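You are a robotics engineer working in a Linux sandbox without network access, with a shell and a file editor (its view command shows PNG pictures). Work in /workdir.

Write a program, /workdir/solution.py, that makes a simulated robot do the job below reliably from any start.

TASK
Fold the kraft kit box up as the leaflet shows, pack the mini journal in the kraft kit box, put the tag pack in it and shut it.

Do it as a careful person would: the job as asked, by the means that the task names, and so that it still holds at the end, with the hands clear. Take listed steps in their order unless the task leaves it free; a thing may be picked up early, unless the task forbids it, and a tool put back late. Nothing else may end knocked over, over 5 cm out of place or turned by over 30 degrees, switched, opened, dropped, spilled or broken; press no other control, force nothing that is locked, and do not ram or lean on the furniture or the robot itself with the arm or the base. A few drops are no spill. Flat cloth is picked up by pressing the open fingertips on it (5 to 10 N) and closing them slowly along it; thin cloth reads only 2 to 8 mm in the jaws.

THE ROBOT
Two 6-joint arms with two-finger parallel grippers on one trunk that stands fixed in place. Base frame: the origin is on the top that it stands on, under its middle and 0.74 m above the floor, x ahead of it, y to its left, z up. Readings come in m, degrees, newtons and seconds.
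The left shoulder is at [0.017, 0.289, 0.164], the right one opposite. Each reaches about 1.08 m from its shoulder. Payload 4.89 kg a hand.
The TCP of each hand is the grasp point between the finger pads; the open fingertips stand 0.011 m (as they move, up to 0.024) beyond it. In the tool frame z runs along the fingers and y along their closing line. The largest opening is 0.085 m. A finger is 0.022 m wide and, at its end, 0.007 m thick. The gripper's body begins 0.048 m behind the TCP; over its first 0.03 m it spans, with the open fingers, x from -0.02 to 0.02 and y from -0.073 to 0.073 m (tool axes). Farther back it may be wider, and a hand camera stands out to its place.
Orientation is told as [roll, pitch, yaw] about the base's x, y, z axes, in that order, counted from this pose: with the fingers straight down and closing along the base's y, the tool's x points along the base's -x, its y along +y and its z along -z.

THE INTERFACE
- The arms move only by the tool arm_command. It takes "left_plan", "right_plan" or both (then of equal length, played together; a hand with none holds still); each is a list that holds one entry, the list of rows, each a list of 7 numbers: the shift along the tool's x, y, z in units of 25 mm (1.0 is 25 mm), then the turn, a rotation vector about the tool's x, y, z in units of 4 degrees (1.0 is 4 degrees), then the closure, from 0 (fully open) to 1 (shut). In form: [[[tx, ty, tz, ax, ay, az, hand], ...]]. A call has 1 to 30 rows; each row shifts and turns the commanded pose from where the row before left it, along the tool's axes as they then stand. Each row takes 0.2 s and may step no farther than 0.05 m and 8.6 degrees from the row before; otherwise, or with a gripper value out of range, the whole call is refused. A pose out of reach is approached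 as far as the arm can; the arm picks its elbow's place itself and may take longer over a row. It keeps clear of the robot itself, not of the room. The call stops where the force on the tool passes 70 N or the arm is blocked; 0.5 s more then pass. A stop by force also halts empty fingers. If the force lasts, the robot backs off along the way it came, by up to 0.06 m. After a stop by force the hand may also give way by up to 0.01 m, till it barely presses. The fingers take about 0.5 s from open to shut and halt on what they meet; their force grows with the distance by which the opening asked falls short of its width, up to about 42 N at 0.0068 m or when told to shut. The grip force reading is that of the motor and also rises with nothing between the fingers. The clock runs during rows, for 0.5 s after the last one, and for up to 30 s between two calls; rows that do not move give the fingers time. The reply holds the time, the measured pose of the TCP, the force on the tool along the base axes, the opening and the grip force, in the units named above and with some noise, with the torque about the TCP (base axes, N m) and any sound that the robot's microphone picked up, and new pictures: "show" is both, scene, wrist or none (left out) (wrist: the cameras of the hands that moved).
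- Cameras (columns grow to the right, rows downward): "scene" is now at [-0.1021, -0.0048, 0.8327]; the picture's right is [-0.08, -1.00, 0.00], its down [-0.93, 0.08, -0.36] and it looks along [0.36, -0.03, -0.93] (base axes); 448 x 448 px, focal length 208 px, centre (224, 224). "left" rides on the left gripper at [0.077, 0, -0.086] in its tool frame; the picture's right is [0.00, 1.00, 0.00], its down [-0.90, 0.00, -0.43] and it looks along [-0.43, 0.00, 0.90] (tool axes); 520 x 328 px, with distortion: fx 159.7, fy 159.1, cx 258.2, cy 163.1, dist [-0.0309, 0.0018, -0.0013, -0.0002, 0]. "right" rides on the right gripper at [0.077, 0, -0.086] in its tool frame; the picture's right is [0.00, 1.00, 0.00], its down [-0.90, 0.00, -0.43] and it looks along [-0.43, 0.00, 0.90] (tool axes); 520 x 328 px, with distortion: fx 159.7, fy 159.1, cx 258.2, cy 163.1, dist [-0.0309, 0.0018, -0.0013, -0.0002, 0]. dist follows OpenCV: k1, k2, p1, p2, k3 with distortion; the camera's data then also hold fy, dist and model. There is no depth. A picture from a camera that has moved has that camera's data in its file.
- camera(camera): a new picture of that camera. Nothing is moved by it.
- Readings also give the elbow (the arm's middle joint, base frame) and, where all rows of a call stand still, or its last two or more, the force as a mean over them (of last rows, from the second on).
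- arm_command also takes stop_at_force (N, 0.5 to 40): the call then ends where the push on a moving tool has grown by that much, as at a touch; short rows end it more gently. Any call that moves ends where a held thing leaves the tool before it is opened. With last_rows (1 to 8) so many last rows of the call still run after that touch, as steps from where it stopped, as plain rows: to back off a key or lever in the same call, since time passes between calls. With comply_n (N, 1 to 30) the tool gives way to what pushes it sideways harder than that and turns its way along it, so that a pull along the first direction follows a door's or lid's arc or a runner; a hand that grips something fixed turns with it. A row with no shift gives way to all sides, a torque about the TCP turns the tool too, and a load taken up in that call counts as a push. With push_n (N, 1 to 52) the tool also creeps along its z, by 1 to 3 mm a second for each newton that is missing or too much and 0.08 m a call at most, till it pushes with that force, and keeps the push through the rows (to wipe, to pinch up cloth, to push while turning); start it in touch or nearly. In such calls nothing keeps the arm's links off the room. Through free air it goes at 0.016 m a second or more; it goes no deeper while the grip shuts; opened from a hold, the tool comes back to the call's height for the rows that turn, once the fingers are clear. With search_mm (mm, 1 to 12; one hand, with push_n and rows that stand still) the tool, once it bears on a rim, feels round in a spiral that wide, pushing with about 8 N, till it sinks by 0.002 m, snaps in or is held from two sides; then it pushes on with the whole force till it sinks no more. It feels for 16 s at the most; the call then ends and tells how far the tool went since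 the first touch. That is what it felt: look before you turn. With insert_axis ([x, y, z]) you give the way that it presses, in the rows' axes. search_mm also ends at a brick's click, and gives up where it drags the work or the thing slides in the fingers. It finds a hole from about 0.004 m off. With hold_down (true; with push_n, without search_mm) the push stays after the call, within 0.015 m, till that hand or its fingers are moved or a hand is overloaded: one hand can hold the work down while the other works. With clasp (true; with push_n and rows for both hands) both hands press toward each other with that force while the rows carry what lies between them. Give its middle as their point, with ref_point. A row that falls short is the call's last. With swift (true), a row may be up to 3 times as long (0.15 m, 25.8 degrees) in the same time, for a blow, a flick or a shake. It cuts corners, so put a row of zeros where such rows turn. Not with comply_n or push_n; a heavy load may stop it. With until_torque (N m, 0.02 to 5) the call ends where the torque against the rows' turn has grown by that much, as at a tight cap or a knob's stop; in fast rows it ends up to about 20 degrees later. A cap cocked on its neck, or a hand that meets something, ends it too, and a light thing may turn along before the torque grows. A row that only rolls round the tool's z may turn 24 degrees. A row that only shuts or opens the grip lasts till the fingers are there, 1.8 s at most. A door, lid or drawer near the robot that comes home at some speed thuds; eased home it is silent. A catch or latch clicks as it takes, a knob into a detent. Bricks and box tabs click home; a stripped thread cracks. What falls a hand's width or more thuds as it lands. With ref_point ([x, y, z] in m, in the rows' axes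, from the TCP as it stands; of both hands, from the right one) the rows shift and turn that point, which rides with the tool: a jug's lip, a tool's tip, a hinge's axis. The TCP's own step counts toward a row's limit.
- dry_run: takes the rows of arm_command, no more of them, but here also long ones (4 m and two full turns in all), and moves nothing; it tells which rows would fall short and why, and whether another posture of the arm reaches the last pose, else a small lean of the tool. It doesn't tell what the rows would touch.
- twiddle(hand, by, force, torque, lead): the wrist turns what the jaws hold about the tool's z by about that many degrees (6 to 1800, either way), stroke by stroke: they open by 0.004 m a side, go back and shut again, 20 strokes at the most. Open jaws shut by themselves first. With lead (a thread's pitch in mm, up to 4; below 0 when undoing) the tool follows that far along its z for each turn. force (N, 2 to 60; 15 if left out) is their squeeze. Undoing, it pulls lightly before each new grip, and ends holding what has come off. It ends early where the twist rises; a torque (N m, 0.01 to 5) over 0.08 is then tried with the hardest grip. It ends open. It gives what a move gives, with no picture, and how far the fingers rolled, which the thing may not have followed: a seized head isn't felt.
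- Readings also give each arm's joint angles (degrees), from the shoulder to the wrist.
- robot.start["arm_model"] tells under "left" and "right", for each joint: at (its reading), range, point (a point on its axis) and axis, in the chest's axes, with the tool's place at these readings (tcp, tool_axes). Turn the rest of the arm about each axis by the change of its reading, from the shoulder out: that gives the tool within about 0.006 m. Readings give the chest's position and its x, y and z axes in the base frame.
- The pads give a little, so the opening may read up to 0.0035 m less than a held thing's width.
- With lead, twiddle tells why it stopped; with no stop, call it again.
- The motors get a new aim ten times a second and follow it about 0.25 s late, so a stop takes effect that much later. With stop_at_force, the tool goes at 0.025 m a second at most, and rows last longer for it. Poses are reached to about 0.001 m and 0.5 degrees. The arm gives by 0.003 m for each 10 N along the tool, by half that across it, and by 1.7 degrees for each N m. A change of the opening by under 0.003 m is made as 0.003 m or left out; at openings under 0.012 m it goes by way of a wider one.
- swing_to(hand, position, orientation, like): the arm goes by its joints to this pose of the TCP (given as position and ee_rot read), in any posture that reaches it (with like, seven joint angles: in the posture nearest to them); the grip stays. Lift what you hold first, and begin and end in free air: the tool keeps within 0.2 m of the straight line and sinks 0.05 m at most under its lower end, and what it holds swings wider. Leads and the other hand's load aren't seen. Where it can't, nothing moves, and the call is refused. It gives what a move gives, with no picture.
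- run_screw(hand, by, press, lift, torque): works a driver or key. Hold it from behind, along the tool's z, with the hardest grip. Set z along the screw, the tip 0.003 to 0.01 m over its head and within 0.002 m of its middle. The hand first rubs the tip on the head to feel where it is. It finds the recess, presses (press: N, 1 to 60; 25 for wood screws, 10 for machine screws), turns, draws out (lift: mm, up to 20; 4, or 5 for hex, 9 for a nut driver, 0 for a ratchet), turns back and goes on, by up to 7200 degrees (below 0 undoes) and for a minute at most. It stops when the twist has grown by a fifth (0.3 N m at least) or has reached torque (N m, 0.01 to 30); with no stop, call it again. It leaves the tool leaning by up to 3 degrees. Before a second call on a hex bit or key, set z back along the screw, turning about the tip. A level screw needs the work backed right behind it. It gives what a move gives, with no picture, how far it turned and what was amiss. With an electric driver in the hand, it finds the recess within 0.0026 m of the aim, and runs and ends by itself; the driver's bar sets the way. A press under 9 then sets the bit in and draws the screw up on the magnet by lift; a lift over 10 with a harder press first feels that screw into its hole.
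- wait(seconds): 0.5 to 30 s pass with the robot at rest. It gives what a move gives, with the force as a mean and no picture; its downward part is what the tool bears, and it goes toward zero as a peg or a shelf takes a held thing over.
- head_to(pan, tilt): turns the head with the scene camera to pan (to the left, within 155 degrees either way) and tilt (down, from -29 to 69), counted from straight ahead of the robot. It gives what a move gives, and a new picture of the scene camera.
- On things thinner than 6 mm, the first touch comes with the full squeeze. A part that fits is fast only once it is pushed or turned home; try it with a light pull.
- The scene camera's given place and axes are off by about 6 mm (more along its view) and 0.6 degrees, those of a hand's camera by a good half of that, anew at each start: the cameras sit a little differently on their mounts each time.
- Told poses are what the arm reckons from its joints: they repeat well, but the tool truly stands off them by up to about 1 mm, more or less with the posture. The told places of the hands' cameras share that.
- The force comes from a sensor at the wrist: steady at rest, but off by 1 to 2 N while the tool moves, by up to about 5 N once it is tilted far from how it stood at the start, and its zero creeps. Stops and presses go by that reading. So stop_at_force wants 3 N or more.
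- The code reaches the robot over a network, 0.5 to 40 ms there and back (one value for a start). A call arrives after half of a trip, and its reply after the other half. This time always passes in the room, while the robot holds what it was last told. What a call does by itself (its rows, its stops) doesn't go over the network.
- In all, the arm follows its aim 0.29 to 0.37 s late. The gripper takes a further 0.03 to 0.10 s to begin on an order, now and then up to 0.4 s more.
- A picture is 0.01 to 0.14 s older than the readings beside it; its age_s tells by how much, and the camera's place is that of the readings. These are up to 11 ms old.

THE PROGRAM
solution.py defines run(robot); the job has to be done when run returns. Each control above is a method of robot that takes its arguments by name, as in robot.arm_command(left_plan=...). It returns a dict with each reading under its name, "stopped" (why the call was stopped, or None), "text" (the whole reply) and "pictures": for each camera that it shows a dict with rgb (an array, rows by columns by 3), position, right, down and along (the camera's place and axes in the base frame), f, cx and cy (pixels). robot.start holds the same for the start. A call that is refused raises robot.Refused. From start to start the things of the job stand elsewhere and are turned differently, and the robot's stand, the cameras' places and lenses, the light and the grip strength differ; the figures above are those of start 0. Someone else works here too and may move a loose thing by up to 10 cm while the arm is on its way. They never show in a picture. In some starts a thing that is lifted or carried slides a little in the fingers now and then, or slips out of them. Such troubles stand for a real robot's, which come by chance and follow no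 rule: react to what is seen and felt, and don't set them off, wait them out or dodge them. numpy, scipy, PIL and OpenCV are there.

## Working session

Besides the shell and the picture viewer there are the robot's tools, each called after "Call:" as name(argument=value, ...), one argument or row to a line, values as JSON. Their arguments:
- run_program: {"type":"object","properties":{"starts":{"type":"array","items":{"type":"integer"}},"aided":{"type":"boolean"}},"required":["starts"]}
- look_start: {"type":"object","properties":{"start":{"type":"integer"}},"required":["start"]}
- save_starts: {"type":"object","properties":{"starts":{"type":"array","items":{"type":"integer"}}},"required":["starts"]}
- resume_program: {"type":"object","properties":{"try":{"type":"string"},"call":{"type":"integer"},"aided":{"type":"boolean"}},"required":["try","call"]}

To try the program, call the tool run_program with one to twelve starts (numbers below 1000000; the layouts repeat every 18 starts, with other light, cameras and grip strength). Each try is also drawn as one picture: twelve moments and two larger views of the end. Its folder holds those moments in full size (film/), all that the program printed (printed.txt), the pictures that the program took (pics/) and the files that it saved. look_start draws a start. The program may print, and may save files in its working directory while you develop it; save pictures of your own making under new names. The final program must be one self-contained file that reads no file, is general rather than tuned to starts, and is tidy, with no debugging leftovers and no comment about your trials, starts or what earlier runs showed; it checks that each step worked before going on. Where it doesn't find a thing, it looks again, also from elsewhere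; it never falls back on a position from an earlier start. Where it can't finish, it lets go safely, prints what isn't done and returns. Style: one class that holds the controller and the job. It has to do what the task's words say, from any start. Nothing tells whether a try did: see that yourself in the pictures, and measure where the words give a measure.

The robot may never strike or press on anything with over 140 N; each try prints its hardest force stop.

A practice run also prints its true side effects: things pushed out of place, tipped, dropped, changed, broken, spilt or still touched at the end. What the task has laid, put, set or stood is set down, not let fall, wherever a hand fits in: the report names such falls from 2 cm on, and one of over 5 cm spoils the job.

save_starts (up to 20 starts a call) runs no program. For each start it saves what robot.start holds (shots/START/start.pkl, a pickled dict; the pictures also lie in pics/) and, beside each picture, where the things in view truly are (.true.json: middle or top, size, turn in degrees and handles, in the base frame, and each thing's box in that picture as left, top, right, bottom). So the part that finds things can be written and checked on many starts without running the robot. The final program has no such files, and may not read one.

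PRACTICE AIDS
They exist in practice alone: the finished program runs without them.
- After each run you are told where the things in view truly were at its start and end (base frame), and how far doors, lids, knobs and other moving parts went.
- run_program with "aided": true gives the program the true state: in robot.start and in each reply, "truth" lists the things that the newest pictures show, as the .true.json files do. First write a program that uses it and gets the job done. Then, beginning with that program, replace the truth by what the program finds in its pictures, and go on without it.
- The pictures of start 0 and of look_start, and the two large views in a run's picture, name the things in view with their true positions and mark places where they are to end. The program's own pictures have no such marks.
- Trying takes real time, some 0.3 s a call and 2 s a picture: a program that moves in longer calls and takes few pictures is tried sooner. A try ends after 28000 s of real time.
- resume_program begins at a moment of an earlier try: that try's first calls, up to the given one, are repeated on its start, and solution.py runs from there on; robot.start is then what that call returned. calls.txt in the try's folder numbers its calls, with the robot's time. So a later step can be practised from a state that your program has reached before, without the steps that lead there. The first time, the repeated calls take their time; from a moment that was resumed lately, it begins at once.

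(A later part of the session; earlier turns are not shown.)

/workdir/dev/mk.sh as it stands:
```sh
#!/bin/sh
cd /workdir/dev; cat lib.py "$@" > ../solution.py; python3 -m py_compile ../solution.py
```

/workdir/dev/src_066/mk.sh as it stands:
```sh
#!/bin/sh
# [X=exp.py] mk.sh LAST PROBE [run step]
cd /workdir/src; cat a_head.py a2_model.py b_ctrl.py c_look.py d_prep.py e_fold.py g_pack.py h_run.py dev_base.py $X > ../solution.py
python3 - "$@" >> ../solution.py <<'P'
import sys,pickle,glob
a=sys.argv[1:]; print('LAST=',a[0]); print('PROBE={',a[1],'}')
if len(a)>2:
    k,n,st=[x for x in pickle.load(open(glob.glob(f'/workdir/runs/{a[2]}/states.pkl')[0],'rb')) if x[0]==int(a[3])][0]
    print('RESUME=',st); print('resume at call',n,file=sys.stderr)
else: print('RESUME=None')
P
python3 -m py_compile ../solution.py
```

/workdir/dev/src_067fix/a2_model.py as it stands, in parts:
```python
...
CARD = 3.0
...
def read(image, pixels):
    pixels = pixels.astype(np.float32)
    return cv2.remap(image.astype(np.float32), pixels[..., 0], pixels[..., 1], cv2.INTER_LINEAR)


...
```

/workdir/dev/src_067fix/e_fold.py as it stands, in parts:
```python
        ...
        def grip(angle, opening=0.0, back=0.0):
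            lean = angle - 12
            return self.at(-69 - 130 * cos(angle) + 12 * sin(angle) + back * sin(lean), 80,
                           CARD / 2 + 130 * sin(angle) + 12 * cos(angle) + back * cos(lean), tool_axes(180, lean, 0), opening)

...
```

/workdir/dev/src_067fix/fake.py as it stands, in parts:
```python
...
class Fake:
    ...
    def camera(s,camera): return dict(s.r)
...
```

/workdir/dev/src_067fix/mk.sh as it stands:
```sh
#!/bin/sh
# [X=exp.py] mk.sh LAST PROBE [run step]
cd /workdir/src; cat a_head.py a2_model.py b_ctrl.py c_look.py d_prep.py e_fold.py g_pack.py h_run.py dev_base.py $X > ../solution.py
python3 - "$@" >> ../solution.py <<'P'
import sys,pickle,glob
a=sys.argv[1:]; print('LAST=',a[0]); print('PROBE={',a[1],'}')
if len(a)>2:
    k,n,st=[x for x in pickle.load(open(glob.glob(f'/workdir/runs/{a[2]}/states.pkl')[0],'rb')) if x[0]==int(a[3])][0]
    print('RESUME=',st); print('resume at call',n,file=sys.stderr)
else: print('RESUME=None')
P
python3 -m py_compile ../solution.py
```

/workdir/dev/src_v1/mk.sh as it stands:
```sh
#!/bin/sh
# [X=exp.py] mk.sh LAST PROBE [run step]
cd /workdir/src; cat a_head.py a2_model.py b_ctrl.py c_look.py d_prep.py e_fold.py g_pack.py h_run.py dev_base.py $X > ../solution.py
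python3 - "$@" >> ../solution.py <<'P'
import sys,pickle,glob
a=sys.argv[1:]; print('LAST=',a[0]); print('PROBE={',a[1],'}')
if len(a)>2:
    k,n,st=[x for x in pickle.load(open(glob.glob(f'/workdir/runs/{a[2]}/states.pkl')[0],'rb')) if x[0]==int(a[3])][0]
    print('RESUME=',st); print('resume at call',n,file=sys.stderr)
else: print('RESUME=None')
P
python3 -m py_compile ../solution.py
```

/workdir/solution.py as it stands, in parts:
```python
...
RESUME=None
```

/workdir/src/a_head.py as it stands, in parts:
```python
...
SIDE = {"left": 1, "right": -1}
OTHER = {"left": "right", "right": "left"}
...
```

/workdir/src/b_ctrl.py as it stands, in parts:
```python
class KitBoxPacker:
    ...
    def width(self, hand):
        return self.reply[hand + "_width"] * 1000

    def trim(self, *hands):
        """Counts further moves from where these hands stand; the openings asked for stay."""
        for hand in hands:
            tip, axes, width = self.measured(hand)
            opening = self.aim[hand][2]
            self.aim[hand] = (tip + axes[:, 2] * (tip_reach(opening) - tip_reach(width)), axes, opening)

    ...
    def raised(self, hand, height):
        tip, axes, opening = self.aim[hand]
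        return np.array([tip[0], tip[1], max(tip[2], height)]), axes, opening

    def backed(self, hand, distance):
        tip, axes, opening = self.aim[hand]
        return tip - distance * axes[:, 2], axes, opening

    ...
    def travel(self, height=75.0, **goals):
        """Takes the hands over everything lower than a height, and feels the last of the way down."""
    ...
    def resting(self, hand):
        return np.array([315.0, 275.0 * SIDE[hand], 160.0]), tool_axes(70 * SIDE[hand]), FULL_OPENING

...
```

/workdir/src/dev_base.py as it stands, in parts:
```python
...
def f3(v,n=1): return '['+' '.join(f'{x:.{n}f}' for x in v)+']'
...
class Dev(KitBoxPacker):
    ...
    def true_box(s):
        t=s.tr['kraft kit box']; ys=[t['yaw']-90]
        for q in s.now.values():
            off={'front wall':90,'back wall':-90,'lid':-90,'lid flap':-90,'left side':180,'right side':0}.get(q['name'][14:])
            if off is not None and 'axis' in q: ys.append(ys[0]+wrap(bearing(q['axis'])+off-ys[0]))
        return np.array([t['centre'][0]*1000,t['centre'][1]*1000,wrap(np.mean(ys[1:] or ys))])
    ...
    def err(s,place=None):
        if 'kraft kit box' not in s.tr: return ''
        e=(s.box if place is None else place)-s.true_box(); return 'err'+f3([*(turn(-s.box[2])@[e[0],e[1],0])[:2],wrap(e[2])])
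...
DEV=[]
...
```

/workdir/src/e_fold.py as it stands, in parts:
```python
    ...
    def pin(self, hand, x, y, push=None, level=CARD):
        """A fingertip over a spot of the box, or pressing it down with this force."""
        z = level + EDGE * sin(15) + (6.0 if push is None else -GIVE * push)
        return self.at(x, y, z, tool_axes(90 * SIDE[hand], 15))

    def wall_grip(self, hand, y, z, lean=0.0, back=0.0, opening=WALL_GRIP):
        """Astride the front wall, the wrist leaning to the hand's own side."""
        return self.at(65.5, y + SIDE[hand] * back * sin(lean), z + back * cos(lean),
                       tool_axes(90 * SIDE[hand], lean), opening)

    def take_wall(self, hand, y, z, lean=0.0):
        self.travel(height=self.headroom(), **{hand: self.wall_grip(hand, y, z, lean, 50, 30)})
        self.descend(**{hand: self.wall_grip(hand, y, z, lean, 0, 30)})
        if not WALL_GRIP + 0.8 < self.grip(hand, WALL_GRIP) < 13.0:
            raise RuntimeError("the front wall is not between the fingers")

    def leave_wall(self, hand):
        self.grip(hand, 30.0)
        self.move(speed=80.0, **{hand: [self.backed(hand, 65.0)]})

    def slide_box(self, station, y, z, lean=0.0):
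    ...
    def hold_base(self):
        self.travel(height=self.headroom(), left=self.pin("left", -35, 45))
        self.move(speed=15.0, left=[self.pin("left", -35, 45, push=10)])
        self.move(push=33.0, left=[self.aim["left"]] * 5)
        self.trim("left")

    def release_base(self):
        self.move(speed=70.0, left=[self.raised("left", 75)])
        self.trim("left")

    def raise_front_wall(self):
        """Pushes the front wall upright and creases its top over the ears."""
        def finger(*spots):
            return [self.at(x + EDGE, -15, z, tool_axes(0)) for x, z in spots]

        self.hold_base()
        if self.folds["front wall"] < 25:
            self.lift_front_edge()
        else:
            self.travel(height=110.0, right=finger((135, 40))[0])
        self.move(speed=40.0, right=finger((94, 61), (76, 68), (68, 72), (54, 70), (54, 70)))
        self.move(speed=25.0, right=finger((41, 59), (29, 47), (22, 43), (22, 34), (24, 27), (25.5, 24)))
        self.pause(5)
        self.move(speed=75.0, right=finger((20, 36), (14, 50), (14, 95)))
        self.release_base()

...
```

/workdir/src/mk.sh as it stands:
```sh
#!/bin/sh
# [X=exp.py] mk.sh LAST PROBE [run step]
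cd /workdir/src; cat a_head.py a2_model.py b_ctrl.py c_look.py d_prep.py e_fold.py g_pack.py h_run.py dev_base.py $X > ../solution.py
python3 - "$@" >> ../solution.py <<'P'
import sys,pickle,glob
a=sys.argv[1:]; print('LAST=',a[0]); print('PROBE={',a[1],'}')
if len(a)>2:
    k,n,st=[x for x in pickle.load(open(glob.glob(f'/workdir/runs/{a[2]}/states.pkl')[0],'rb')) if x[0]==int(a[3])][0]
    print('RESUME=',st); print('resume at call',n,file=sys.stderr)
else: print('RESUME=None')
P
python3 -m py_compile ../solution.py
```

```bash
cd /workdir; for d in runs/0[5-8]*; do [ -f $d/moves.txt ] || continue; python3 - $d <<'P'
import sys,re
t=open(sys.argv[1]+'/moves.txt').read()
m=re.search(r'## \[\d+\] call \d+ lock the inner wall(.*?)(## \[|\Z)',t,re.S)
if m:
    b=m[1]; L=[l for l in b.split('\n') if re.match(r'roll_inner_wall \d',l)]
    f=lambda l:(re.search(r'\|R \[\S+ \S+ (\S+)\]',l) or [0,'-'])[1]+'/'+(re.search(r' w(\S+)',l) or [0,'-'])[1]
    print(sys.argv[1][5:],*[f(l) for l in L[1:7]],'presses',len(re.findall(r'roll_inner_wall \d+s \|L \[\S+ \S+ [34]\d\.\d\] e.* F',b)),'FAIL'*b.count('FAIL'),re.findall(r'moved (\[.*?\])',b)[-1:],re.findall(r' T\d+',b)[-1:])
P
done | tail -60
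```

```text
050_start2 52.8/54.8 47.6/54.8 41.8/55.2 36.4/51.2 28.7/41.3 20.1/33.6 presses 6 FAIL ['[3 -3 -0]'] [' T57']
051_start2 52.3/54.8 47.6/54.8 41.8/55.2 36.7/50.8 28.7/41.3 19.8/34.0 presses 7 FAIL ['[4 -2 -1]'] [' T56']
053_start0 49.7/76.3 37.2/48.5 30.9/39.9 13.2/26.9 9.3/24.0 9.5/15.1 presses 4  ['[1 1 -1]'] [' T82']
053_start3 49.4/75.6 37.1/48.4 31.2/41.6 12.9/21.2 9.1/22.8 9.1/15.6 presses 4  ['[1 1 -2]'] [' T81']
053_start4 49.6/76.3 37.5/49.7 31.1/46.1 13.4/28.8 11.2/23.6 11.0/16.0 presses 15 FAILFAIL ['[1 -1 -0]'] [' T89']
056_start4 49.3/76.0 37.7/48.8 30.9/45.5 14.6/22.0 9.8/24.8 9.7/17.3 presses 1  ['[3 3 -3]'] [' T94']
057_start13 48.6/76.0 37.1/48.4 30.3/44.8 14.3/22.8 9.8/22.8 10.0/18.8 presses 2  ['[4 5 -4]'] [' T92']
057_start6 48.5/76.0 36.1/47.6 30.4/45.2 13.8/20.9 9.5/24.1 9.3/17.1 presses 1  ['[2 1 -2]'] [' T93']
057_start8 49.2/76.2 36.8/48.6 30.3/45.1 14.6/21.1 10.0/24.3 9.9/17.6 presses 1  ['[2 3 -3]'] [' T95']
057_start9 48.6/75.2 34.8/39.6 27.1/30.0 16.2/22.4 10.0/23.6 10.1/20.4 presses 1  ['[4 4 -5]'] [' T95']
062_start100 48.5/75.5 36.7/47.6 26.7/29.2 17.0/21.8 9.7/24.5 10.2/20.1 presses 1  ['[4 5 -6]'] [' T92']
062_start101 48.6/75.6 35.9/48.0 30.3/45.6 13.4/22.4 10.2/22.4 10.4/13.6 presses 1  ['[1 3 -2]'] [' T88']
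062_start102 49.2/76.0 37.7/48.8 31.5/46.0 13.6/21.6 10.0/22.4 9.8/15.6 presses 1  ['[1 2 -3]'] [' T91']
062_start104 48.5/76.0 37.0/48.8 26.6/30.8 16.7/23.2 9.5/26.0 9.6/21.2 presses 1  ['[1 2 -3]'] [' T95']
062_start107 48.3/76.4 34.2/39.8 27.6/30.8 16.7/21.8 10.8/25.4 10.6/21.5 presses 2  ['[6 4 -5]'] [' T87']
062_start97 48.4/75.7 34.9/42.5 26.7/30.8 15.7/22.9 11.0/23.1 11.1/21.1 presses 2  ['[5 5 -6]'] [' T87']
070_start211 48.2/76.0 36.5/48.0 26.8/30.8 15.7/22.6 10.9/23.0 10.8/20.7 presses 1  ['[2 3 -3]'] [' T94']
070_start221 48.7/76.0 36.4/47.9 30.4/44.6 15.9/21.2 9.6/24.1 9.8/18.4 presses 1  ['[0 3 -3]'] [' T92']
070_start228 48.4/75.6 36.4/48.9 30.4/45.9 12.1/26.1 9.5/23.1 9.5/14.4 presses 1  ['[0 2 -2]'] [' T88']
080_start211 48.7/75.3 36.6/48.8 30.3/45.6 12.2/21.1 10.0/23.0 9.4/16.0 presses 1  ['[1 2 -4]'] [' T90']
080_start218 48.4/75.6 35.7/48.0 29.6/45.1 12.6/26.9 9.2/24.7 7.5/15.6 presses 1  ['[0 3 -2]'] [' T84']
080_start302 48.5/75.9 34.9/41.9 27.5/30.7 16.8/22.1 10.0/23.1 10.3/19.1 presses 1  ['[1 2 -3]'] [' T95']
080_start310 49.0/75.6 34.4/40.8 27.6/30.4 16.9/22.4 11.8/22.8 12.0/20.8 presses 4 FAIL ['[3 2 -3]'] [' T92']
```

```bash
cd /workdir/src; cat > x7.py <<'P'
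class Dev(Dev):
    def T(s,tag):
        for c in ('scene',s.hand): s.robot.camera(camera=c)
        t=s.now.get('kraft kit box wall top') or s.tr['kraft kit box wall top']
        print(tag,t['now'],'' if s.now.get('kraft kit box wall top') else '(old)',f3(s.reply[s.hand+'_wrist_force'],0),f"w{s.width(s.hand):.1f}",end=' | ')
    hand='right'
    def move(s,*a,**k):
        r=super().move(*a,**k); f=sys._getframe(1); n=f.f_code.co_name
        if n not in('travel','descend'): s.T(n if n!='grip' else f.f_back.f_code.co_name+'.g')
        return r
    def attempt(s,*a): print(); return super().attempt(*a)
P
X=x7.py sh mk.sh 11 "" 080_start218 10
```

```text
resume at call 195
```

Call:
resume_program(
  try="080_start218",
  call=195,
  aided=true,
)

```text
start 218: the program ran to its end; ended at 509 s after 83 calls; force stops 0; side effects: none; picture: runs/081_start218/film.png
truly, at the start (base frame, m): kraft kit box middle [0.195, 0.011, 0.002], turned 102.0 degrees; mini journal middle [0.194, -0.279, 0.009], turned 28.0 degrees; kraft kit box inside top [0.194, 0.011, 0.003], turned 102.0 degrees; tag pack middle [0.209, 0.187, 0.008], turned -54.0 degrees; kraft kit box inner wall middle [0.326, 0.04, 0.002], turned to 0.0 degrees (shut 90.0, open 0.0); kraft kit box wall top middle [0.305, 0.035, 0.002], turned to -0.0 degrees (shut 90.0, open 0.0); kraft kit box right front ear middle [0.261, 0.134, 0.002], turned to 0.0 degrees (shut 90.0, open 0.0); kraft kit box front wall middle [0.282, 0.03, 0.002], turned to -0.0 degrees (shut 90.0, open 0.0); kraft kit box left front ear middle [0.306, -0.073, 0.002], turned to 0.0 degrees (shut 90.0, open 0.0); kraft kit box right side middle [0.173, 0.115, 0.002], turned to 0.0 degrees (shut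 90.0, open 0.0)
truly, at the end (base frame, m): kraft kit box middle [0.31, -0.07, 0.002], turned 58.0 degrees; mini journal middle [0.303, -0.274, 0.009], turned 8.0 degrees; kraft kit box inside top [0.308, -0.069, 0.003], turned 58.0 degrees; tag pack middle [0.304, 0.274, 0.008], turned -28.0 degrees; kraft kit box right side middle [0.356, 0.004, 0.021], turned to 89.2 degrees (shut 90.0, open 0.0); kraft kit box left side middle [0.263, -0.143, 0.021], turned to 89.4 degrees (shut 90.0, open 0.0); kraft kit box left lid wing middle [0.155, -0.067, 0.087], turned to 96.6 degrees (shut 90.0, open 0.0); kraft kit box right lid wing middle [0.241, 0.088, 0.077], turned to 1.4 degrees (shut 90.0, open 0.0); kraft kit box right back ear middle [0.288, 0.02, 0.021], turned to 87.4 degrees (shut 90.0, open 0.0); kraft kit box left back ear middle [0.219, -0.088, 0.021], turned to 86.3 degrees (shut 90.0, open 0.0); kraft kit box wall top middle [0.366, -0.105, 0.042], turned to 74.6 degrees (shut 90.0, open 0.0); kraft kit box inner wall middle [0.362, -0.103, 0.023], turned to 103.9 degrees (shut 90.0, open 0.0); kraft kit box front wall middle [0.368, -0.107, 0.021], turned to 89.5 degrees (shut 90.0, open 0.0); kraft kit box lid middle [0.191, 0.006, 0.075], turned to 0.6 degrees (shut 90.0, open 0.0); kraft kit box back wall middle [0.24, -0.025, 0.016], turned to 45.4 degrees (shut 90.0, open 0.0); kraft kit box lid flap middle [0.144, 0.035, 0.132], turned to 0.4 degrees (shut 90.0, open 0.0)
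truly, parts that move: kraft kit box inner wall turns from 90 (shut) to 0 (open) degrees: 0 at the start, 0 to 136.8 on the way, 103.9 at the end; kraft kit box wall top turns from 90 (shut) to 0 (open) degrees: -0 at the start, -0 to 98.5 on the way, 74.6 at the end; kraft kit box right front ear turns from 90 (shut) to 0 (open) degrees: 0 at the start, -45.5 to 146.8 on the way, 89.5 at the end; kraft kit box front wall turns from 90 (shut) to 0 (open) degrees: -0 at the start, -0 to 90.7 on the way, 89.5 at the end; kraft kit box left front ear turns from 90 (shut) to 0 (open) degrees: 0 at the start, -48.7 to 146.1 on the way, 89.5 at the end; kraft kit box right side turns from 90 (shut) to 0 (open) degrees: 0 at the start, 0 to 150.7 on the way, 89.2 at the end; kraft kit box left side turns from 90 (shut) to 0 (open) degrees: 0 at the start, 0 to 151.5 on the way, 89.4 at the end; kraft kit box left back ear turns from 90 (shut) to 0 (open) degrees: 0 at the start, -48.6 to 148.8 on the way, 86.3 at the end

take_wall.g 80.9  [-0 -0 -1] w9.6 | raise_back_wall 80.9  [0 0 0] w9.6 | raise_back_wall 80.9  [0 -0 0] w9.6 | raise_back_wall 80.7  [0 -0 2] w10.8 | raise_back_wall 80.7  [1 -3 0] w10.3 | raise_back_wall 80.6  [-0 -0 0] w9.6 | leave_wall.g 78.9  [-0 -0 -1] w30.0 | leave_wall 78.9  [-0 0 -1] w30.0 | 
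take_wall.g 78.6  [-0 0 -1] w9.6 | stand_lid 78.5  [-0 -0 -1] w9.6 | stand_lid 78.5  [0 -1 -1] w9.6 | leave_wall.g 76.7  [-0 -0 -1] w30.0 | leave_wall 76.7  [-0 0 -1] w30.0 | fold_wing 76.7  [-1 -0 -1] w0.0 | fold_wing 76.7  [1 -3 0] w0.0 | fold_wing 76.7  [-0 1 0] w0.0 | take_wall.g 76.2  [0 -1 -0] w9.6 | fold_wing 76.0  [-0 0 -0] w9.6 | fold_wing 75.9  [-0 0 -1] w9.6 | leave_wall.g 74.6  [-0 0 -1] w30.5 | leave_wall 74.6  [-1 -0 -1] w30.5 |
```

```bash
cd /workdir/src; cat >> x7.py <<'P'
def run(robot):
    s=Dev(robot); DEV.append(s); first,st=pickle.loads(RESUME); s.__dict__.update(st); s.step=10
    for dz in (0,0,2,2,4,4,6,6,0):
        s.take_wall('right',-55,22,20)
        if dz:
            s.move(speed=15.0,right=[s.wall_grip('right',-55,22-dz,20)]*2)
            s.move(speed=15.0,right=[s.wall_grip('right',-55,21,20)]*2)
        s.leave_wall('right'); print('<-',dz,s.err())
P
X=x7.py sh mk.sh 11 "" 080_start218 10
```

```text
resume at call 195
```

Call:
resume_program(
  try="080_start218",
  call=195,
  aided=true,
)

```text
start 218: the program ran to its end; ended at 510 s after 135 calls; force stops 0; side effects: kit box front is still touched; kit box inner is still touched; picture: runs/082_start218/film.png
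truly, at the start (base frame, m): kraft kit box middle [0.195, 0.011, 0.002], turned 102.0 degrees; mini journal middle [0.194, -0.279, 0.009], turned 28.0 degrees; kraft kit box inside top [0.194, 0.011, 0.003], turned 102.0 degrees; tag pack middle [0.209, 0.187, 0.008], turned -54.0 degrees; kraft kit box inner wall middle [0.326, 0.04, 0.002], turned to 0.0 degrees (shut 90.0, open 0.0); kraft kit box wall top middle [0.305, 0.035, 0.002], turned to -0.0 degrees (shut 90.0, open 0.0); kraft kit box right front ear middle [0.261, 0.134, 0.002], turned to 0.0 degrees (shut 90.0, open 0.0); kraft kit box front wall middle [0.282, 0.03, 0.002], turned to -0.0 degrees (shut 90.0, open 0.0); kraft kit box left front ear middle [0.306, -0.073, 0.002], turned to 0.0 degrees (shut 90.0, open 0.0); kraft kit box right side middle [0.173, 0.115, 0.002], turned to 0.0 degrees (shut 90.0, open 0.0)
truly, at the end (base frame, m): kraft kit box middle [0.31, -0.093, 0.043], turned 57.0 degrees; mini journal middle [0.303, -0.274, 0.009], turned 8.0 degrees; kraft kit box inside top [0.308, -0.092, 0.044], turned 57.0 degrees; tag pack middle [0.304, 0.274, 0.008], turned -28.0 degrees; kraft kit box left front ear middle [0.327, -0.179, 0.075], turned to 88.6 degrees (shut 90.0, open 0.0); kraft kit box wall top middle [0.364, -0.128, 0.097], turned to 50.3 degrees (shut 90.0, open 0.0); kraft kit box inner wall middle [0.35, -0.119, 0.087], turned to 81.2 degrees (shut 90.0, open 0.0); kraft kit box front wall middle [0.367, -0.13, 0.076], turned to 79.3 degrees (shut 90.0, open 0.0); kraft kit box left side middle [0.259, -0.164, 0.062], turned to 88.8 degrees (shut 90.0, open 0.0); kraft kit box right side middle [0.354, -0.018, 0.062], turned to 88.8 degrees (shut 90.0,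 open 0.0); kraft kit box left back ear middle [0.216, -0.109, 0.049], turned to 85.9 degrees (shut 90.0, open 0.0); kraft kit box right back ear middle [0.287, -0.001, 0.049], turned to 87.0 degrees (shut 90.0, open 0.0); kraft kit box back wall middle [0.237, -0.046, 0.026], turned to 1.9 degrees (shut 90.0, open 0.0); kraft kit box right lid wing middle [0.218, 0.081, 0.014], turned to 0.3 degrees (shut 90.0, open 0.0); kraft kit box left lid wing middle [0.113, -0.08, 0.014], turned to 0.1 degrees (shut 90.0, open 0.0); kraft kit box lid middle [0.167, -0.001, 0.014], turned to 2.0 degrees (shut 90.0, open 0.0)
truly, parts that move: kraft kit box inner wall turns from 90 (shut) to 0 (open) degrees: 0 at the start, 0 to 116.9 on the way, 81.2 at the end; kraft kit box wall top turns from 90 (shut) to 0 (open) degrees: -0 at the start, -0 to 81.1 on the way, 50.3 at the end; kraft kit box right front ear turns from 90 (shut) to 0 (open) degrees: 0 at the start, 0 to 0 on the way, 0 at the end; kraft kit box front wall turns from 90 (shut) to 0 (open) degrees: -0 at the start, -0 to 90.5 on the way, 79.3 at the end; kraft kit box left front ear turns from 90 (shut) to 0 (open) degrees: 0 at the start, 0 to 89.8 on the way, 88.6 at the end; kraft kit box right side turns from 90 (shut) to 0 (open) degrees: 0 at the start, 0 to 89.3 on the way, 88.8 at the end; kraft kit box left side turns from 90 (shut) to 0 (open) degrees: 89.5 at the start, 88.5 to 89.5 on the way, 88.8 at the end; kraft kit box left back ear turns from 90 (shut) to 0 (open) degrees: 86.3 at the start, 85.9 to 86.3 on the way, 85.9 at the end
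take_wall.g 80.9  [-0 -0 -1] w9.6 | leave_wall.g 79.2  [-1 -0 -1] w30.0 | leave_wall 79.2  [-0 -0 -1] w30.0 | <- 0 err[-0.7 0.5 -0.1]
take_wall.g 79.2  [-1 -0 -1] w9.6 | leave_wall.g 77.5  [-1 -0 -0] w29.5 | leave_wall 77.5  [-0 0 -1] w29.5 | <- 0 err[0.7 0.2 -0.1]
take_wall.g 77.4  [-0 -0 -0] w9.6 | run 77.4  [-1 -0 5] w9.6 | run 77.4  [-1 -1 2] w9.6 | leave_wall.g 75.8  [-0 -0 -0] w30.0 | leave_wall 75.8  [-1 0 -1] w30.0 | <- 2 err[0.7 0.2 -0.1]
take_wall.g 75.7  [-0 0 -1] w9.6 | run 75.7  [-1 0 3] w9.6 | run 75.7  [-1 0 2] w9.6 | leave_wall.g 74.4  [-0 -0 -1] w30.5 | leave_wall 74.4  [-1 0 -1] w30.5 | <- 2 err[0.2 1.1 -0.1]
take_wall.g 74.4  [-0 0 -1] w9.6 | run 74.4  [-2 -1 7] w9.6 | run 74.4  [-0 -0 -0] w9.6 | leave_wall.g 73.4  [-1 0 -1] w30.0 | leave_wall 73.4  [-0 0 -1] w30.0 | <- 4 err[0.2 1.1 -0.1]
take_wall.g 73.5  [-1 -0 -0] w9.6 | run 73.5  [-2 -1 9] w9.6 | run 73.5  [-0 -0 -0] w9.6 | leave_wall.g 72.5  [-1 0 -1] w30.5 | leave_wall 72.5  [-1 -0 -1] w30.5 | <- 4 err[0.2 1.1 -0.1]
take_wall.g 72.5  [-0 0 -1] w9.6 | run 72.5  [-3 -2 10] w9.6 | run 72.5  [-0 -0 -1] w9.6 | leave_wall.g 71.6  [-1 -0 -1] w30.5 | leave_wall 71.6  [-1 0 -1] w30.5 | <- 6 err[0.2 1.1 -0.1]
take_wall.g 71.5  [-1 -0 -1] w9.1 | run 71.6  [0 1 10] w9.1 | run 71.4  [-0 -0 -1] w9.1 | leave_wall.g 58.7  [-1 -0 0] w30.5 | leave_wall 50.0  [-0 0 -1] w30.7 | <- 6 err[-12.9 20.0 1.4]
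take_wall.g 62.6  [-0 -0 -1] w9.1 | leave_wall.g 56.7  [-1 0 1] w30.0 | leave_wall 50.3  [-0 0 -1] w30.0 | <- 0 err[-12.0 20.5 0.7]
```

```bash
cd /workdir/src; python3 - <<'P'
def sub(f,a,b):
    s=open(f).read(); assert s.count(a)==1,(f,a,s.count(a)); open(f,'w').write(s.replace(a,b))
sub('e_fold.py','''        self.grip(hand, 30.0)
        self.move(speed=80.0, **{hand: [self.backed(hand, 65.0)]})
''','''        """Lets go of the front wall and presses its top down, as every grip works the tabs up in their slots."""
        top = partial(self.pin, hand, 63, 30 * SIDE[hand])
        self.grip(hand, 30.0)
        self.move(speed=80.0, **{hand: [self.backed(hand, 45.0)] + [top(level=46)] * 2})
        self.move(speed=20.0, **{hand: [top(push=32, level=42)] * 3})
        self.move(speed=80.0, **{hand: [self.raised(hand, 80)]})
''')
s=open('x7.py').read(); s=s[:s.index('def run')]+'''
def run(robot):
    s=Dev(robot); DEV.append(s); first,st=pickle.loads(RESUME); s.__dict__.update(st); s.step=10
    for h in ('right','right','left','left'):
        s.hand=h; s.travel(**{OTHER[h]:s.resting(OTHER[h])})
        s.take_wall(h,55*SIDE[h],22,20)
        s.leave_wall(h); print('<-',s.err())
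'''
open('x7.py','w').write(s)
P
sh mk.sh 18 ""; python3 f1.py 18 0;  X=x7.py sh mk.sh 11 "" 080_start218 10
```

```text
0
   nudge [210.  20. -35.]
   park.drag foot=3(r)
   shut mast=14(rw1)
  t=854resume at call 195
```

Call:
resume_program(
  try="080_start218",
  call=195,
  aided=true,
)

```text
start 218: the program ran to its end; ended at 471 s after 72 calls; force stops 0; side effects: none; picture: runs/083_start218/film.png
truly, at the start (base frame, m): kraft kit box middle [0.195, 0.011, 0.002], turned 102.0 degrees; mini journal middle [0.194, -0.279, 0.009], turned 28.0 degrees; kraft kit box inside top [0.194, 0.011, 0.003], turned 102.0 degrees; tag pack middle [0.209, 0.187, 0.008], turned -54.0 degrees; kraft kit box inner wall middle [0.326, 0.04, 0.002], turned to 0.0 degrees (shut 90.0, open 0.0); kraft kit box wall top middle [0.305, 0.035, 0.002], turned to -0.0 degrees (shut 90.0, open 0.0); kraft kit box right front ear middle [0.261, 0.134, 0.002], turned to 0.0 degrees (shut 90.0, open 0.0); kraft kit box front wall middle [0.282, 0.03, 0.002], turned to -0.0 degrees (shut 90.0, open 0.0); kraft kit box left front ear middle [0.306, -0.073, 0.002], turned to 0.0 degrees (shut 90.0, open 0.0); kraft kit box right side middle [0.173, 0.115, 0.002], turned to 0.0 degrees (shut 90.0, open 0.0)
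truly, at the end (base frame, m): kraft kit box middle [0.312, -0.07, 0.002], turned 58.0 degrees; mini journal middle [0.303, -0.274, 0.009], turned 8.0 degrees; kraft kit box inside top [0.31, -0.069, 0.003], turned 58.0 degrees; tag pack middle [0.304, 0.274, 0.008], turned -28.0 degrees; kraft kit box wall top middle [0.368, -0.104, 0.041], turned to 78.1 degrees (shut 90.0, open 0.0); kraft kit box inner wall middle [0.364, -0.102, 0.023], turned to 100.6 degrees (shut 90.0, open 0.0); kraft kit box front wall middle [0.37, -0.106, 0.021], turned to 89.4 degrees (shut 90.0, open 0.0); kraft kit box right side middle [0.357, 0.004, 0.021], turned to 89.3 degrees (shut 90.0, open 0.0); kraft kit box right back ear middle [0.289, 0.02, 0.021], turned to 87.2 degrees (shut 90.0, open 0.0); kraft kit box left side middle [0.266, -0.143, 0.021], turned to 89.5 degrees (shut 90.0, open 0.0); kraft kit box left back ear middle [0.221, -0.089, 0.021], turned to 86.1 degrees (shut 90.0, open 0.0); kraft kit box back wall middle [0.236, -0.023, 0.002], turned to -0.2 degrees (shut 90.0, open 0.0); kraft kit box lid middle [0.165, 0.021, 0.002], turned to 0.3 degrees (shut 90.0, open 0.0); kraft kit box right lid wing middle [0.214, 0.104, 0.002], turned to 0.3 degrees (shut 90.0, open 0.0); kraft kit box left lid wing middle [0.112, -0.06, 0.002], turned to 0.1 degrees (shut 90.0, open 0.0); kraft kit box lid flap middle [0.098, 0.062, 0.002], turned to -0.0 degrees (shut 90.0, open 0.0)
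truly, parts that move: kraft kit box inner wall turns from 90 (shut) to 0 (open) degrees: 0 at the start, 0 to 100.6 on the way, 100.6 at the end; kraft kit box wall top turns from 90 (shut) to 0 (open) degrees: -0 at the start, -0 to 85.3 on the way, 78.1 at the end; kraft kit box right front ear turns from 90 (shut) to 0 (open) degrees: 0 at the start, 0 to 0 on the way, 0 at the end; kraft kit box front wall turns from 90 (shut) to 0 (open) degrees: -0 at the start, -0 to 90.7 on the way, 89.4 at the end; kraft kit box left front ear turns from 90 (shut) to 0 (open) degrees: 0 at the start, 0 to 89.5 on the way, 89.5 at the end; kraft kit box right side turns from 90 (shut) to 0 (open) degrees: 0 at the start, 0 to 89.3 on the way, 89.3 at the end; kraft kit box left side turns from 90 (shut) to 0 (open) degrees: 89.5 at the start, 89.5 to 89.5 on the way, 89.5 at the end; kraft kit box left back ear turns from 90 (shut) to 0 (open) degrees: 86.3 at the start, 86.1 to 86.3 on the way, 86.1 at the end
take_wall.g 81.1  [-1 -0 -0] w9.6 | leave_wall.g 79.1  [-0 0 -1] w30.0 | leave_wall 79.1  [-0 0 -1] w0.0 | leave_wall 85.3  [-5 -2 25] w0.0 | leave_wall 84.7  [-1 0 -1] w0.0 | <- err[-0.7 0.5 -0.1]
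take_wall.g 84.6  [-1 0 -1] w9.6 | leave_wall.g 82.5  [-0 0 -1] w29.5 | leave_wall 82.5  [-0 -0 -0] w0.0 | leave_wall 82.5  [-5 -2 25] w0.0 | leave_wall 82.5  [-1 0 -1] w0.0 | <- err[0.7 0.2 -0.1]
take_wall.g 82.4  [1 2 1] w9.6 | leave_wall.g 80.4  [1 1 1] w29.5 | leave_wall 80.4  [1 1 2] w0.0 | leave_wall 80.4  [6 5 16] w0.0 | leave_wall 80.4  [0 1 -0] w0.0 | <- err[0.7 0.2 -0.1]
take_wall.g 79.9  [1 1 1] w9.6 | leave_wall.g 78.1  [1 1 1] w29.5 | leave_wall 78.1  [1 0 0] w0.0 | leave_wall 78.1  [7 3 17] w0.0 | leave_wall 78.1  [0 2 1] w0.0 | <- err[-1.5 -0.0 -0.1]
```

```bash
cd /workdir; grep "^move\|leave_wall" runs/083_start218/moves.txt | head -20; grep -h "^seat_lid " runs/080*/moves.txt runs/070*/moves.txt | grep F; grep -h "click" runs/080*/moves.txt | cut -c1-120; grep -h -B1 "click" runs/080_start218/moves.txt | cut -c1-120
```

```text
leave_wall.grip 417s |R [65.4 -54.4 21.0] w30.0
leave_wall 419s |R [62.5 -29.5 53.8]
leave_wall 421s |R [63.3 -29.1 44.0] e[0.3 0.9 8.7] F[-3 -4 26]
leave_wall 422s |R [63.0 -29.7 79.3]
leave_wall.grip 432s |R [65.7 -55.5 21.5] w29.5
leave_wall 434s |R [63.4 -30.5 54.4]
leave_wall 436s |R [63.9 -30.3 44.0] e[0.9 -0.3 8.8] F[-3 -4 24]
leave_wall 438s |R [62.8 -30.6 79.4]
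leave_wall.grip 450s |L [65.0 54.8 23.2] e[-0.5 -0.2 1.2] F[-0 2 1] w29.5
leave_wall 452s |L [62.0 30.3 55.7] e[-1.0 0.3 0.8] F[0 1 2]
leave_wall 454s |L [65.2 32.5 43.0] e[2.2 2.5 7.8] F[3 8 16]
leave_wall 456s |L [62.1 30.1 80.6]
leave_wall.grip 466s |L [66.2 55.2 22.1] w29.5
leave_wall 468s |L [63.7 29.6 54.8]
leave_wall 470s |L [67.1 31.9 42.6] e[4.1 1.9 7.4] F[4 6 17]
leave_wall 471s |L [63.4 29.9 80.4]
seat_lid 844s |L [67.5 0.1 44.3] e[2.5 0.1 12.1] F[-3 -1 28]
seat_lid 833s |L [67.2 -0.4 43.9] e[2.2 -0.4 11.7] F[-3 -1 26]
seat_lid 900s |L [66.4 0.4 43.8] e[1.4 0.4 11.6] F[-3 2 28]
seat_lid 883s |L [67.6 0.4 43.9] e[2.6 0.4 11.7] F[-2 -1 28]
seat_lid 794s |L [67.1 0.3 43.5] e[2.1 0.3 11.3] F[-3 -1 28]
seat_lid 808s |L [67.4 0.1 43.7] e[2.4 0.1 11.5] F[-4 -2 27]
##  !! roll_inner_wall 381s |L [63.5 70.4 43.3] e[-0.5 0.4 10.5] F[-9 1 31] heard: click, click
##  !! roll_inner_wall 322s |lF[-2 -2 31] |R [62.9 -29.9 9.2] w15.6 heard: click, click
##  !! roll_inner_wall 357s |L [63.4 69.7 42.6] e[-0.6 -0.3 9.8] F[-10 -1 28] heard: click, click
## FAIL RuntimeError('the tabs have not clicked home')
##  !! roll_inner_wall 428s |L [64.6 70.2 42.9] e[0.6 0.2 10.1] F[-8 -2 28] heard: click, click
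roll_inner_wall 317s |L [64.7 69.7 45.5] e[0.7 -0.3 12.6] F[-7 0 35]
##  !! roll_inner_wall 322s |lF[-2 -2 31] |R [62.9 -29.9 9.2] w15.6 heard: click, click
```

```bash
cd /workdir/src; python3 - <<'P'
def sub(f,a,b):
    s=open(f).read(); assert s.count(a)==1,(f,a,s.count(a)); open(f,'w').write(s.replace(a,b))
sub('e_fold.py','''        top = partial(self.pin, hand, 63, 30 * SIDE[hand])
        self.grip(hand, 30.0)
        self.move(speed=80.0, **{hand: [self.backed(hand, 45.0)] + [top(level=46)] * 2})
        self.move(speed=20.0, **{hand: [top(push=32, level=42)] * 3})
        self.move(speed=80.0, **{hand: [self.raised(hand, 80)]})
''','''        spot = (62, 30 * SIDE[hand])
        self.grip(hand, 30.0)
        self.move(speed=80.0, **{hand: [self.backed(hand, 45.0)] + [self.pin(hand, *spot, level=46)] * 2})
        self.press(hand, *spot, 42, 45.0)
        self.lift(hand)
''')
sub('e_fold.py','''    def wall_grip(''','''    def press(self, hand, x, y, level, force):
        """Presses with a fingertip that stands over a spot of the box, till the hand is lifted."""
        self.move(speed=15.0, **{hand: [self.pin(hand, x, y, 10, level)]})
        self.move(push=force, **{hand: [self.aim[hand]] * 6})
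        self.trim(hand)

    def lift(self, hand):
        self.move(speed=70.0, **{hand: [self.raised(hand, 85)]})
        self.trim(hand)

    def wall_grip(''')
sub('e_fold.py','''        self.move(speed=15.0, left=[self.pin("left", -35, 45, push=10)])
        self.move(push=33.0, left=[self.aim["left"]] * 5)
        self.trim("left")

    def release_base(self):
        self.move(speed=70.0, left=[self.raised("left", 75)])
        self.trim("left")
''','''        self.press("left", -35, 45, CARD, 33.0)
''')
s=open('e_fold.py').read().replace('self.release_base()','self.lift("left")'); open('e_fold.py','w').write(s)
s=open('x7.py').read().replace("('right','right','left','left')","('left','left','right','right','left')"); open('x7.py','w').write(s)
P
X=x7.py sh mk.sh 11 "" 080_start218 10
```

```text
resume at call 195
```

Call:
resume_program(
  try="080_start218",
  call=195,
  aided=true,
)

```text
start 218: the program crashed; ended at 451 s after 45 calls; force stops 0; side effects: kit box roll is still touched; picture: runs/084_start218/film.png
truly, at the start (base frame, m): kraft kit box middle [0.195, 0.011, 0.002], turned 102.0 degrees; mini journal middle [0.194, -0.279, 0.009], turned 28.0 degrees; kraft kit box inside top [0.194, 0.011, 0.003], turned 102.0 degrees; tag pack middle [0.209, 0.187, 0.008], turned -54.0 degrees; kraft kit box inner wall middle [0.326, 0.04, 0.002], turned to 0.0 degrees (shut 90.0, open 0.0); kraft kit box wall top middle [0.305, 0.035, 0.002], turned to -0.0 degrees (shut 90.0, open 0.0); kraft kit box right front ear middle [0.261, 0.134, 0.002], turned to 0.0 degrees (shut 90.0, open 0.0); kraft kit box front wall middle [0.282, 0.03, 0.002], turned to -0.0 degrees (shut 90.0, open 0.0); kraft kit box left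 front ear middle [0.306, -0.073, 0.002], turned to 0.0 degrees (shut 90.0, open 0.0); kraft kit box right side middle [0.173, 0.115, 0.002], turned to 0.0 degrees (shut 90.0, open 0.0)
truly, at the end (base frame, m): kraft kit box middle [0.339, -0.056, 0.002], turned 37.0 degrees; mini journal middle [0.303, -0.274, 0.009], turned 8.0 degrees; kraft kit box inside top [0.338, -0.055, 0.003], turned 37.0 degrees; tag pack middle [0.304, 0.274, 0.008], turned -28.0 degrees; kraft kit box wall top middle [0.38, -0.109, 0.041], turned to 79.9 degrees (shut 90.0, open 0.0); kraft kit box front wall middle [0.382, -0.111, 0.021], turned to 89.3 degrees (shut 90.0, open 0.0); kraft kit box inner wall middle [0.377, -0.106, 0.023], turned to 98.9 degrees (shut 90.0, open 0.0); kraft kit box left side middle [0.271, -0.109, 0.021], turned to 89.5 degrees (shut 90.0, open 0.0); kraft kit box left back ear middle [0.247, -0.042, 0.021], turned to 86.1 degrees (shut 90.0, open 0.0); kraft kit box right side middle [0.408, -0.003, 0.021], turned to 89.3 degrees (shut 90.0, open 0.0); kraft kit box back wall middle [0.285, 0.014, 0.002], turned to -0.0 degrees (shut 90.0, open 0.0); kraft kit box right back ear middle [0.35, 0.036, 0.021], turned to 87.2 degrees (shut 90.0, open 0.0); kraft kit box right lid wing middle [0.31, 0.141, 0.002], turned to 0.4 degrees (shut 90.0, open 0.0); kraft kit box lid flap middle [0.186, 0.143, 0.002], turned to -0.0 degrees (shut 90.0, open 0.0); kraft kit box left lid wing middle [0.157, 0.024, 0.002], turned to 0.4 degrees (shut 90.0, open 0.0); kraft kit box lid middle [0.235, 0.081, 0.002], turned to 0.0 degrees (shut 90.0, open 0.0)
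truly, parts that move: kraft kit box inner wall turns from 90 (shut) to 0 (open) degrees: 0 at the start, 0 to 99.6 on the way, 98.9 at the end; kraft kit box wall top turns from 90 (shut) to 0 (open) degrees: -0 at the start, -0 to 81.1 on the way, 79.9 at the end; kraft kit box right front ear turns from 90 (shut) to 0 (open) degrees: 0 at the start, 0 to 89.5 on the way, 89.5 at the end; kraft kit box front wall turns from 90 (shut) to 0 (open) degrees: -0 at the start, -0 to 90.7 on the way, 89.3 at the end; kraft kit box left front ear turns from 90 (shut) to 0 (open) degrees: 0 at the start, 0 to 0 on the way, 0 at the end; kraft kit box right side turns from 90 (shut) to 0 (open) degrees: 0 at the start, 0 to 89.3 on the way, 89.3 at the end; kraft kit box left side turns from 90 (shut) to 0 (open) degrees: 89.5 at the start, 89.5 to 89.5 on the way, 89.5 at the end; kraft kit box left back ear turns from 90 (shut) to 0 (open) degrees: 86.3 at the start, 86.1 to 86.3 on the way, 86.1 at the end
take_wall.g 81.0  [1 2 1] w9.6 | leave_wall.g 79.2  [1 1 1] w29.5 | leave_wall 79.2  [0 1 1] w0.0 | press 79.2  [1 2 6] w0.0 | press 79.2  [1 1 1] w0.0 | lift 79.2  [0 1 -0] w0.0 | <- err[-13.5 -1.6 2.7]
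take_wall.g 79.2  [11 -3 10] w8.4 | leave_wall.g 79.1  [4 0 3] w30.5 | leave_wall 79.1  [1 1 1] w0.0 | press 79.1  [1 2 4] w0.0 | press 79.9  [1 1 1] w0.0 | lift 79.9  [0 2 1] w0.0 | <- err[-17.5 -25.4 20.3]
Traceback (most recent call last):
  File "solution.py", line 1280, in run
    s.take_wall(h,55*SIDE[h],22,20)
    ~~~~~~~~~~~^^^^^^^^^^^^^^^^^^^^
  File "solution.py", line 754, in take_wall
    self.descend(**{hand: self.wall_grip(hand, y, z, lean, 0, 30)})
    ~~~~~~~~~~~~^^^^^^^^^^^^^^^^^^^^^^^^^^^^^^^^^^^^^^^^^^^^^^^^^^^
  File "solution.py", line 468, in descend
    raise RuntimeError("a hand met something on its way down")
RuntimeError: a hand met something on its way down
```

```bash
cd /workdir; cut -c1-260 runs/084_start218/moves.txt | head -24; sed -n 8,22p runs/084_start218/calls.txt
```

```text
run.travel 409s |R [111.6 -172.5 159.1] e[-1.2 -0.4 -0.9]
take_wall.travel 410s |L [66.0 72.1 69.9] F[-0 2 2] w30.0
take_wall.descend 413s |L [65.9 54.6 22.6] F[0 2 1] w30.0
take_wall.grip 415s |L [66.1 54.4 23.0] e[0.6 -0.6 1.0] F[0 2 1] w9.6
leave_wall.grip 417s |L [66.0 54.7 22.6] w29.5
leave_wall 419s |L [62.2 29.8 55.6]
press 421s |L [63.3 30.5 44.1] e[1.3 0.5 2.3] F[-0 3 6]
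press 423s |L [62.6 21.0 9.0] e[0.6 -9.0 -32.8] F[1 2 4]
lift 424s |L [62.2 20.5 82.2] e[-0.4 -0.5 -2.8]
run.travel 426s |R [111.7 -172.4 159.2] e[-1.2 -0.2 -0.8]
take_wall.travel 428s |L [65.6 71.6 69.1] F[-0 2 1] w30.0
take_wall.descend 431s |L [66.3 55.7 23.4] e[0.8 0.7 1.4] F[3 4 4] w30.5
take_wall.grip 432s |L [69.9 56.3 26.6] e[4.4 1.3 4.6] F[11 3 10] w8.4
leave_wall.grip 435s |L [66.8 55.6 22.6] e[1.3 0.6 0.6] F[3 2 3] w30.5
leave_wall 438s |L [61.7 29.6 55.0]
press 439s |L [62.4 30.0 42.9] F[-1 2 4]
press 441s |L [61.8 21.3 10.3] e[-0.2 -8.7 -31.5] F[0 3 6]
lift 443s |L [61.5 20.8 82.3] e[-0.3 -0.4 -2.7] F[-1 2 1]
run.travel 447s |L [-179.3 293.7 159.6]
take_wall.travel 449s |R [64.8 -72.0 68.3] w30.5
##  !! take_wall.descend 451s |R [65.8 -63.3 46.1] w30.5 stopped in row 7 (right hand): the force on the tool changed by as much as was asked; the commanded pose now lies on the row's line, as far along as the tool got
8 17.4 s arm_command
9 22.0 s arm_command
10 23.7 s arm_command
11 25.5 s arm_command
12 26.5 s wait
13 26.6 s camera
14 32.7 s arm_command
15 35.4 s arm_command
16 36.8 s arm_command
17 41.4 s arm_command
18 43.0 s arm_command
19 44.9 s arm_command
20 45.9 s wait
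21 45.9 s camera
22 48.9 s arm_command
```

```bash
cd /workdir/src; python3 - <<'P'
def sub(f,a,b):
    s=open(f).read(); assert s.count(a)==1,(f,a,s.count(a)); open(f,'w').write(s.replace(a,b))
sub('e_fold.py','''        spot = (62, 30 * SIDE[hand])
        self.grip(hand, 30.0)
        self.move(speed=80.0, **{hand: [self.backed(hand, 45.0)] + [self.pin(hand, *spot, level=46)] * 2})
        self.press(hand, *spot, 42, 45.0)
        self.lift(hand)
''','''        top = partial(self.pin, hand, 65, 30 * SIDE[hand])
        self.grip(hand, 30.0)
        self.move(speed=80.0, **{hand: [self.backed(hand, 45.0)] + [top(level=46)] * 2})
        self.move(speed=20.0, **{hand: [top(push=48, level=42)] * 3})
        self.lift(hand)
''')
s=open('x7.py').read().replace("('left','left','right','right','left')","('left','left','right','right','left','right','left','left')").replace("s.take_wall(h,55*SIDE[h],22,20)","s.box=s.true_box(); s.take_wall(h,55*SIDE[h],22,20)"); open('x7.py','w').write(s)
s=open('x7.py').read().replace("s.hand=h; s.travel","s.hand=h; s.T(''); s.travel"); open('x7.py','w').write(s)
P
X=x7.py sh mk.sh 11 "" 080_start218 10
```

```text
resume at call 195
```

Call:
resume_program(
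  try="080_start218",
  call=195,
  aided=true,
)

```text
start 218: the program ran to its end; ended at 546 s after 160 calls; force stops 0; side effects: none; picture: runs/085_start218/film.png
truly, at the start (base frame, m): kraft kit box middle [0.195, 0.011, 0.002], turned 102.0 degrees; mini journal middle [0.194, -0.279, 0.009], turned 28.0 degrees; kraft kit box inside top [0.194, 0.011, 0.003], turned 102.0 degrees; tag pack middle [0.209, 0.187, 0.008], turned -54.0 degrees; kraft kit box inner wall middle [0.326, 0.04, 0.002], turned to 0.0 degrees (shut 90.0, open 0.0); kraft kit box wall top middle [0.305, 0.035, 0.002], turned to -0.0 degrees (shut 90.0, open 0.0); kraft kit box right front ear middle [0.261, 0.134, 0.002], turned to 0.0 degrees (shut 90.0, open 0.0); kraft kit box front wall middle [0.282, 0.03, 0.002], turned to -0.0 degrees (shut 90.0, open 0.0); kraft kit box left front ear middle [0.306, -0.073, 0.002], turned to 0.0 degrees (shut 90.0, open 0.0); kraft kit box right side middle [0.173, 0.115, 0.002], turned to 0.0 degrees (shut 90.0, open 0.0)
truly, at the end (base frame, m): kraft kit box middle [0.312, -0.072, 0.002], turned 58.0 degrees; mini journal middle [0.303, -0.274, 0.009], turned 8.0 degrees; kraft kit box inside top [0.31, -0.071, 0.003], turned 58.0 degrees; tag pack middle [0.304, 0.274, 0.008], turned -28.0 degrees; kraft kit box wall top middle [0.368, -0.107, 0.041], turned to 88.6 degrees (shut 90.0, open 0.0); kraft kit box inner wall middle [0.365, -0.105, 0.022], turned to 90.3 degrees (shut 90.0, open 0.0); kraft kit box front wall middle [0.371, -0.108, 0.021], turned to 89.2 degrees (shut 90.0, open 0.0); kraft kit box right side middle [0.358, 0.002, 0.021], turned to 89.4 degrees (shut 90.0, open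 0.0); kraft kit box right back ear middle [0.289, 0.018, 0.021], turned to 87.1 degrees (shut 90.0, open 0.0); kraft kit box left side middle [0.266, -0.145, 0.021], turned to 89.5 degrees (shut 90.0, open 0.0); kraft kit box left back ear middle [0.221, -0.091, 0.021], turned to 86.0 degrees (shut 90.0, open 0.0); kraft kit box back wall middle [0.236, -0.025, 0.002], turned to -0.2 degrees (shut 90.0, open 0.0); kraft kit box lid middle [0.166, 0.019, 0.002], turned to 0.2 degrees (shut 90.0, open 0.0); kraft kit box right lid wing middle [0.214, 0.103, 0.002], turned to 0.3 degrees (shut 90.0, open 0.0); kraft kit box left lid wing middle [0.112, -0.061, 0.002], turned to 0.1 degrees (shut 90.0, open 0.0); kraft kit box lid flap middle [0.098, 0.061, 0.002], turned to 0.3 degrees (shut 90.0, open 0.0)
truly, parts that move: kraft kit box inner wall turns from 90 (shut) to 0 (open) degrees: 0 at the start, 0 to 99.5 on the way, 90.3 at the end; kraft kit box wall top turns from 90 (shut) to 0 (open) degrees: -0 at the start, -0 to 93 on the way, 88.6 at the end; kraft kit box right front ear turns from 90 (shut) to 0 (open) degrees: 0 at the start, 0 to 0 on the way, 0 at the end; kraft kit box front wall turns from 90 (shut) to 0 (open) degrees: -0 at the start, -0 to 90.7 on the way, 89.2 at the end; kraft kit box left front ear turns from 90 (shut) to 0 (open) degrees: 0 at the start, 0 to 89.5 on the way, 89.5 at the end; kraft kit box right side turns from 90 (shut) to 0 (open) degrees: 0 at the start, 0 to 89.4 on the way, 89.4 at the end; kraft kit box left side turns from 90 (shut) to 0 (open) degrees: 89.5 at the start, 89.5 to 89.5 on the way, 89.5 at the end; kraft kit box left back ear turns from 90 (shut) to 0 (open) degrees: 86.3 at the start, 86 to 86.3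 on the way, 86 at the end
 81.1  [-0 0 0] w85.2 | take_wall.g 81.1  [0 1 1] w9.6 | leave_wall.g 79.2  [1 1 1] w29.5 | leave_wall 79.2  [0 1 1] w0.0 | leave_wall 87.0  [12 6 23] w0.0 | lift 85.3  [1 1 0] w0.0 | <- err[-0.5 0.8 -0.5]
 85.3  [1 1 0] w0.0 | take_wall.g 85.4  [1 2 0] w9.6 | leave_wall.g 83.3  [1 2 0] w29.5 | leave_wall 83.3  [1 1 1] w0.0 | leave_wall 86.0  [10 3 20] w0.0 | lift 84.2  [1 1 0] w0.0 | <- err[1.7 1.0 0.5]
 84.2  [0 1 0] w84.7 | take_wall.g 84.2  [-0 0 0] w9.6 | leave_wall.g 82.2  [-1 0 -0] w30.0 | leave_wall 82.2  [-0 0 -1] w0.0 | leave_wall 92.8  [-6 -3 36] w0.0 | lift 91.1  [-1 0 -1] w0.0 | <- err[-1.4 0.3 0.0]
 91.1  [-1 0 -1] w0.0 | take_wall.g 90.6  [-0 -0 -1] w9.6 | leave_wall.g 88.4  [-0 -0 -1] w29.5 | leave_wall 88.4  [-1 0 -1] w0.0 | leave_wall 92.9  [-6 -4 37] w0.0 | lift 91.1  [-0 0 -1] w0.0 | <- err[-0.8 -0.5 0.0]
 91.1  [-0 1 0] w85.2 | take_wall.g 90.9  [1 1 1] w9.6 | leave_wall.g 89.0  [1 2 1] w30.0 | leave_wall 89.0  [1 1 1] w0.0 | leave_wall 89.0  [11 6 20] w0.0 | lift 88.9  [0 1 1] w0.0 | <- err[0.0 0.0 -0.5]
 88.9  [0 1 -0] w85.2 | take_wall.g 88.8  [-0 -0 -0] w9.6 | leave_wall.g 86.9  [-1 -0 -1] w29.5 | leave_wall 86.9  [-0 -0 -1] w0.0 | leave_wall 93.0  [-5 -3 37] w0.0 | lift 91.3  [-0 0 -1] w0.0 | <- err[0.9 0.5 0.0]
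 91.3  [-0 1 1] w85.2 | take_wall.g 91.1  [1 2 1] w9.6 | leave_wall.g 89.0  [1 1 1] w30.0 | leave_wall 89.0  [0 2 1] w0.0 | leave_wall 90.7  [12 6 22] w0.0 | lift 89.0  [0 1 0] w0.0 | <- err[-1.4 0.3 -0.8]
 89.0  [0 1 0] w0.0 | take_wall.g 88.5  [1 1 1] w9.6 | leave_wall.g 86.5  [1 1 0] w29.5 | leave_wall 86.5  [1 1 1] w0.0 | leave_wall 90.4  [12 5 22] w0.0 | lift 88.6  [0 2 0] w0.0 | <- err[-0.4 -1.4 1.3]
```

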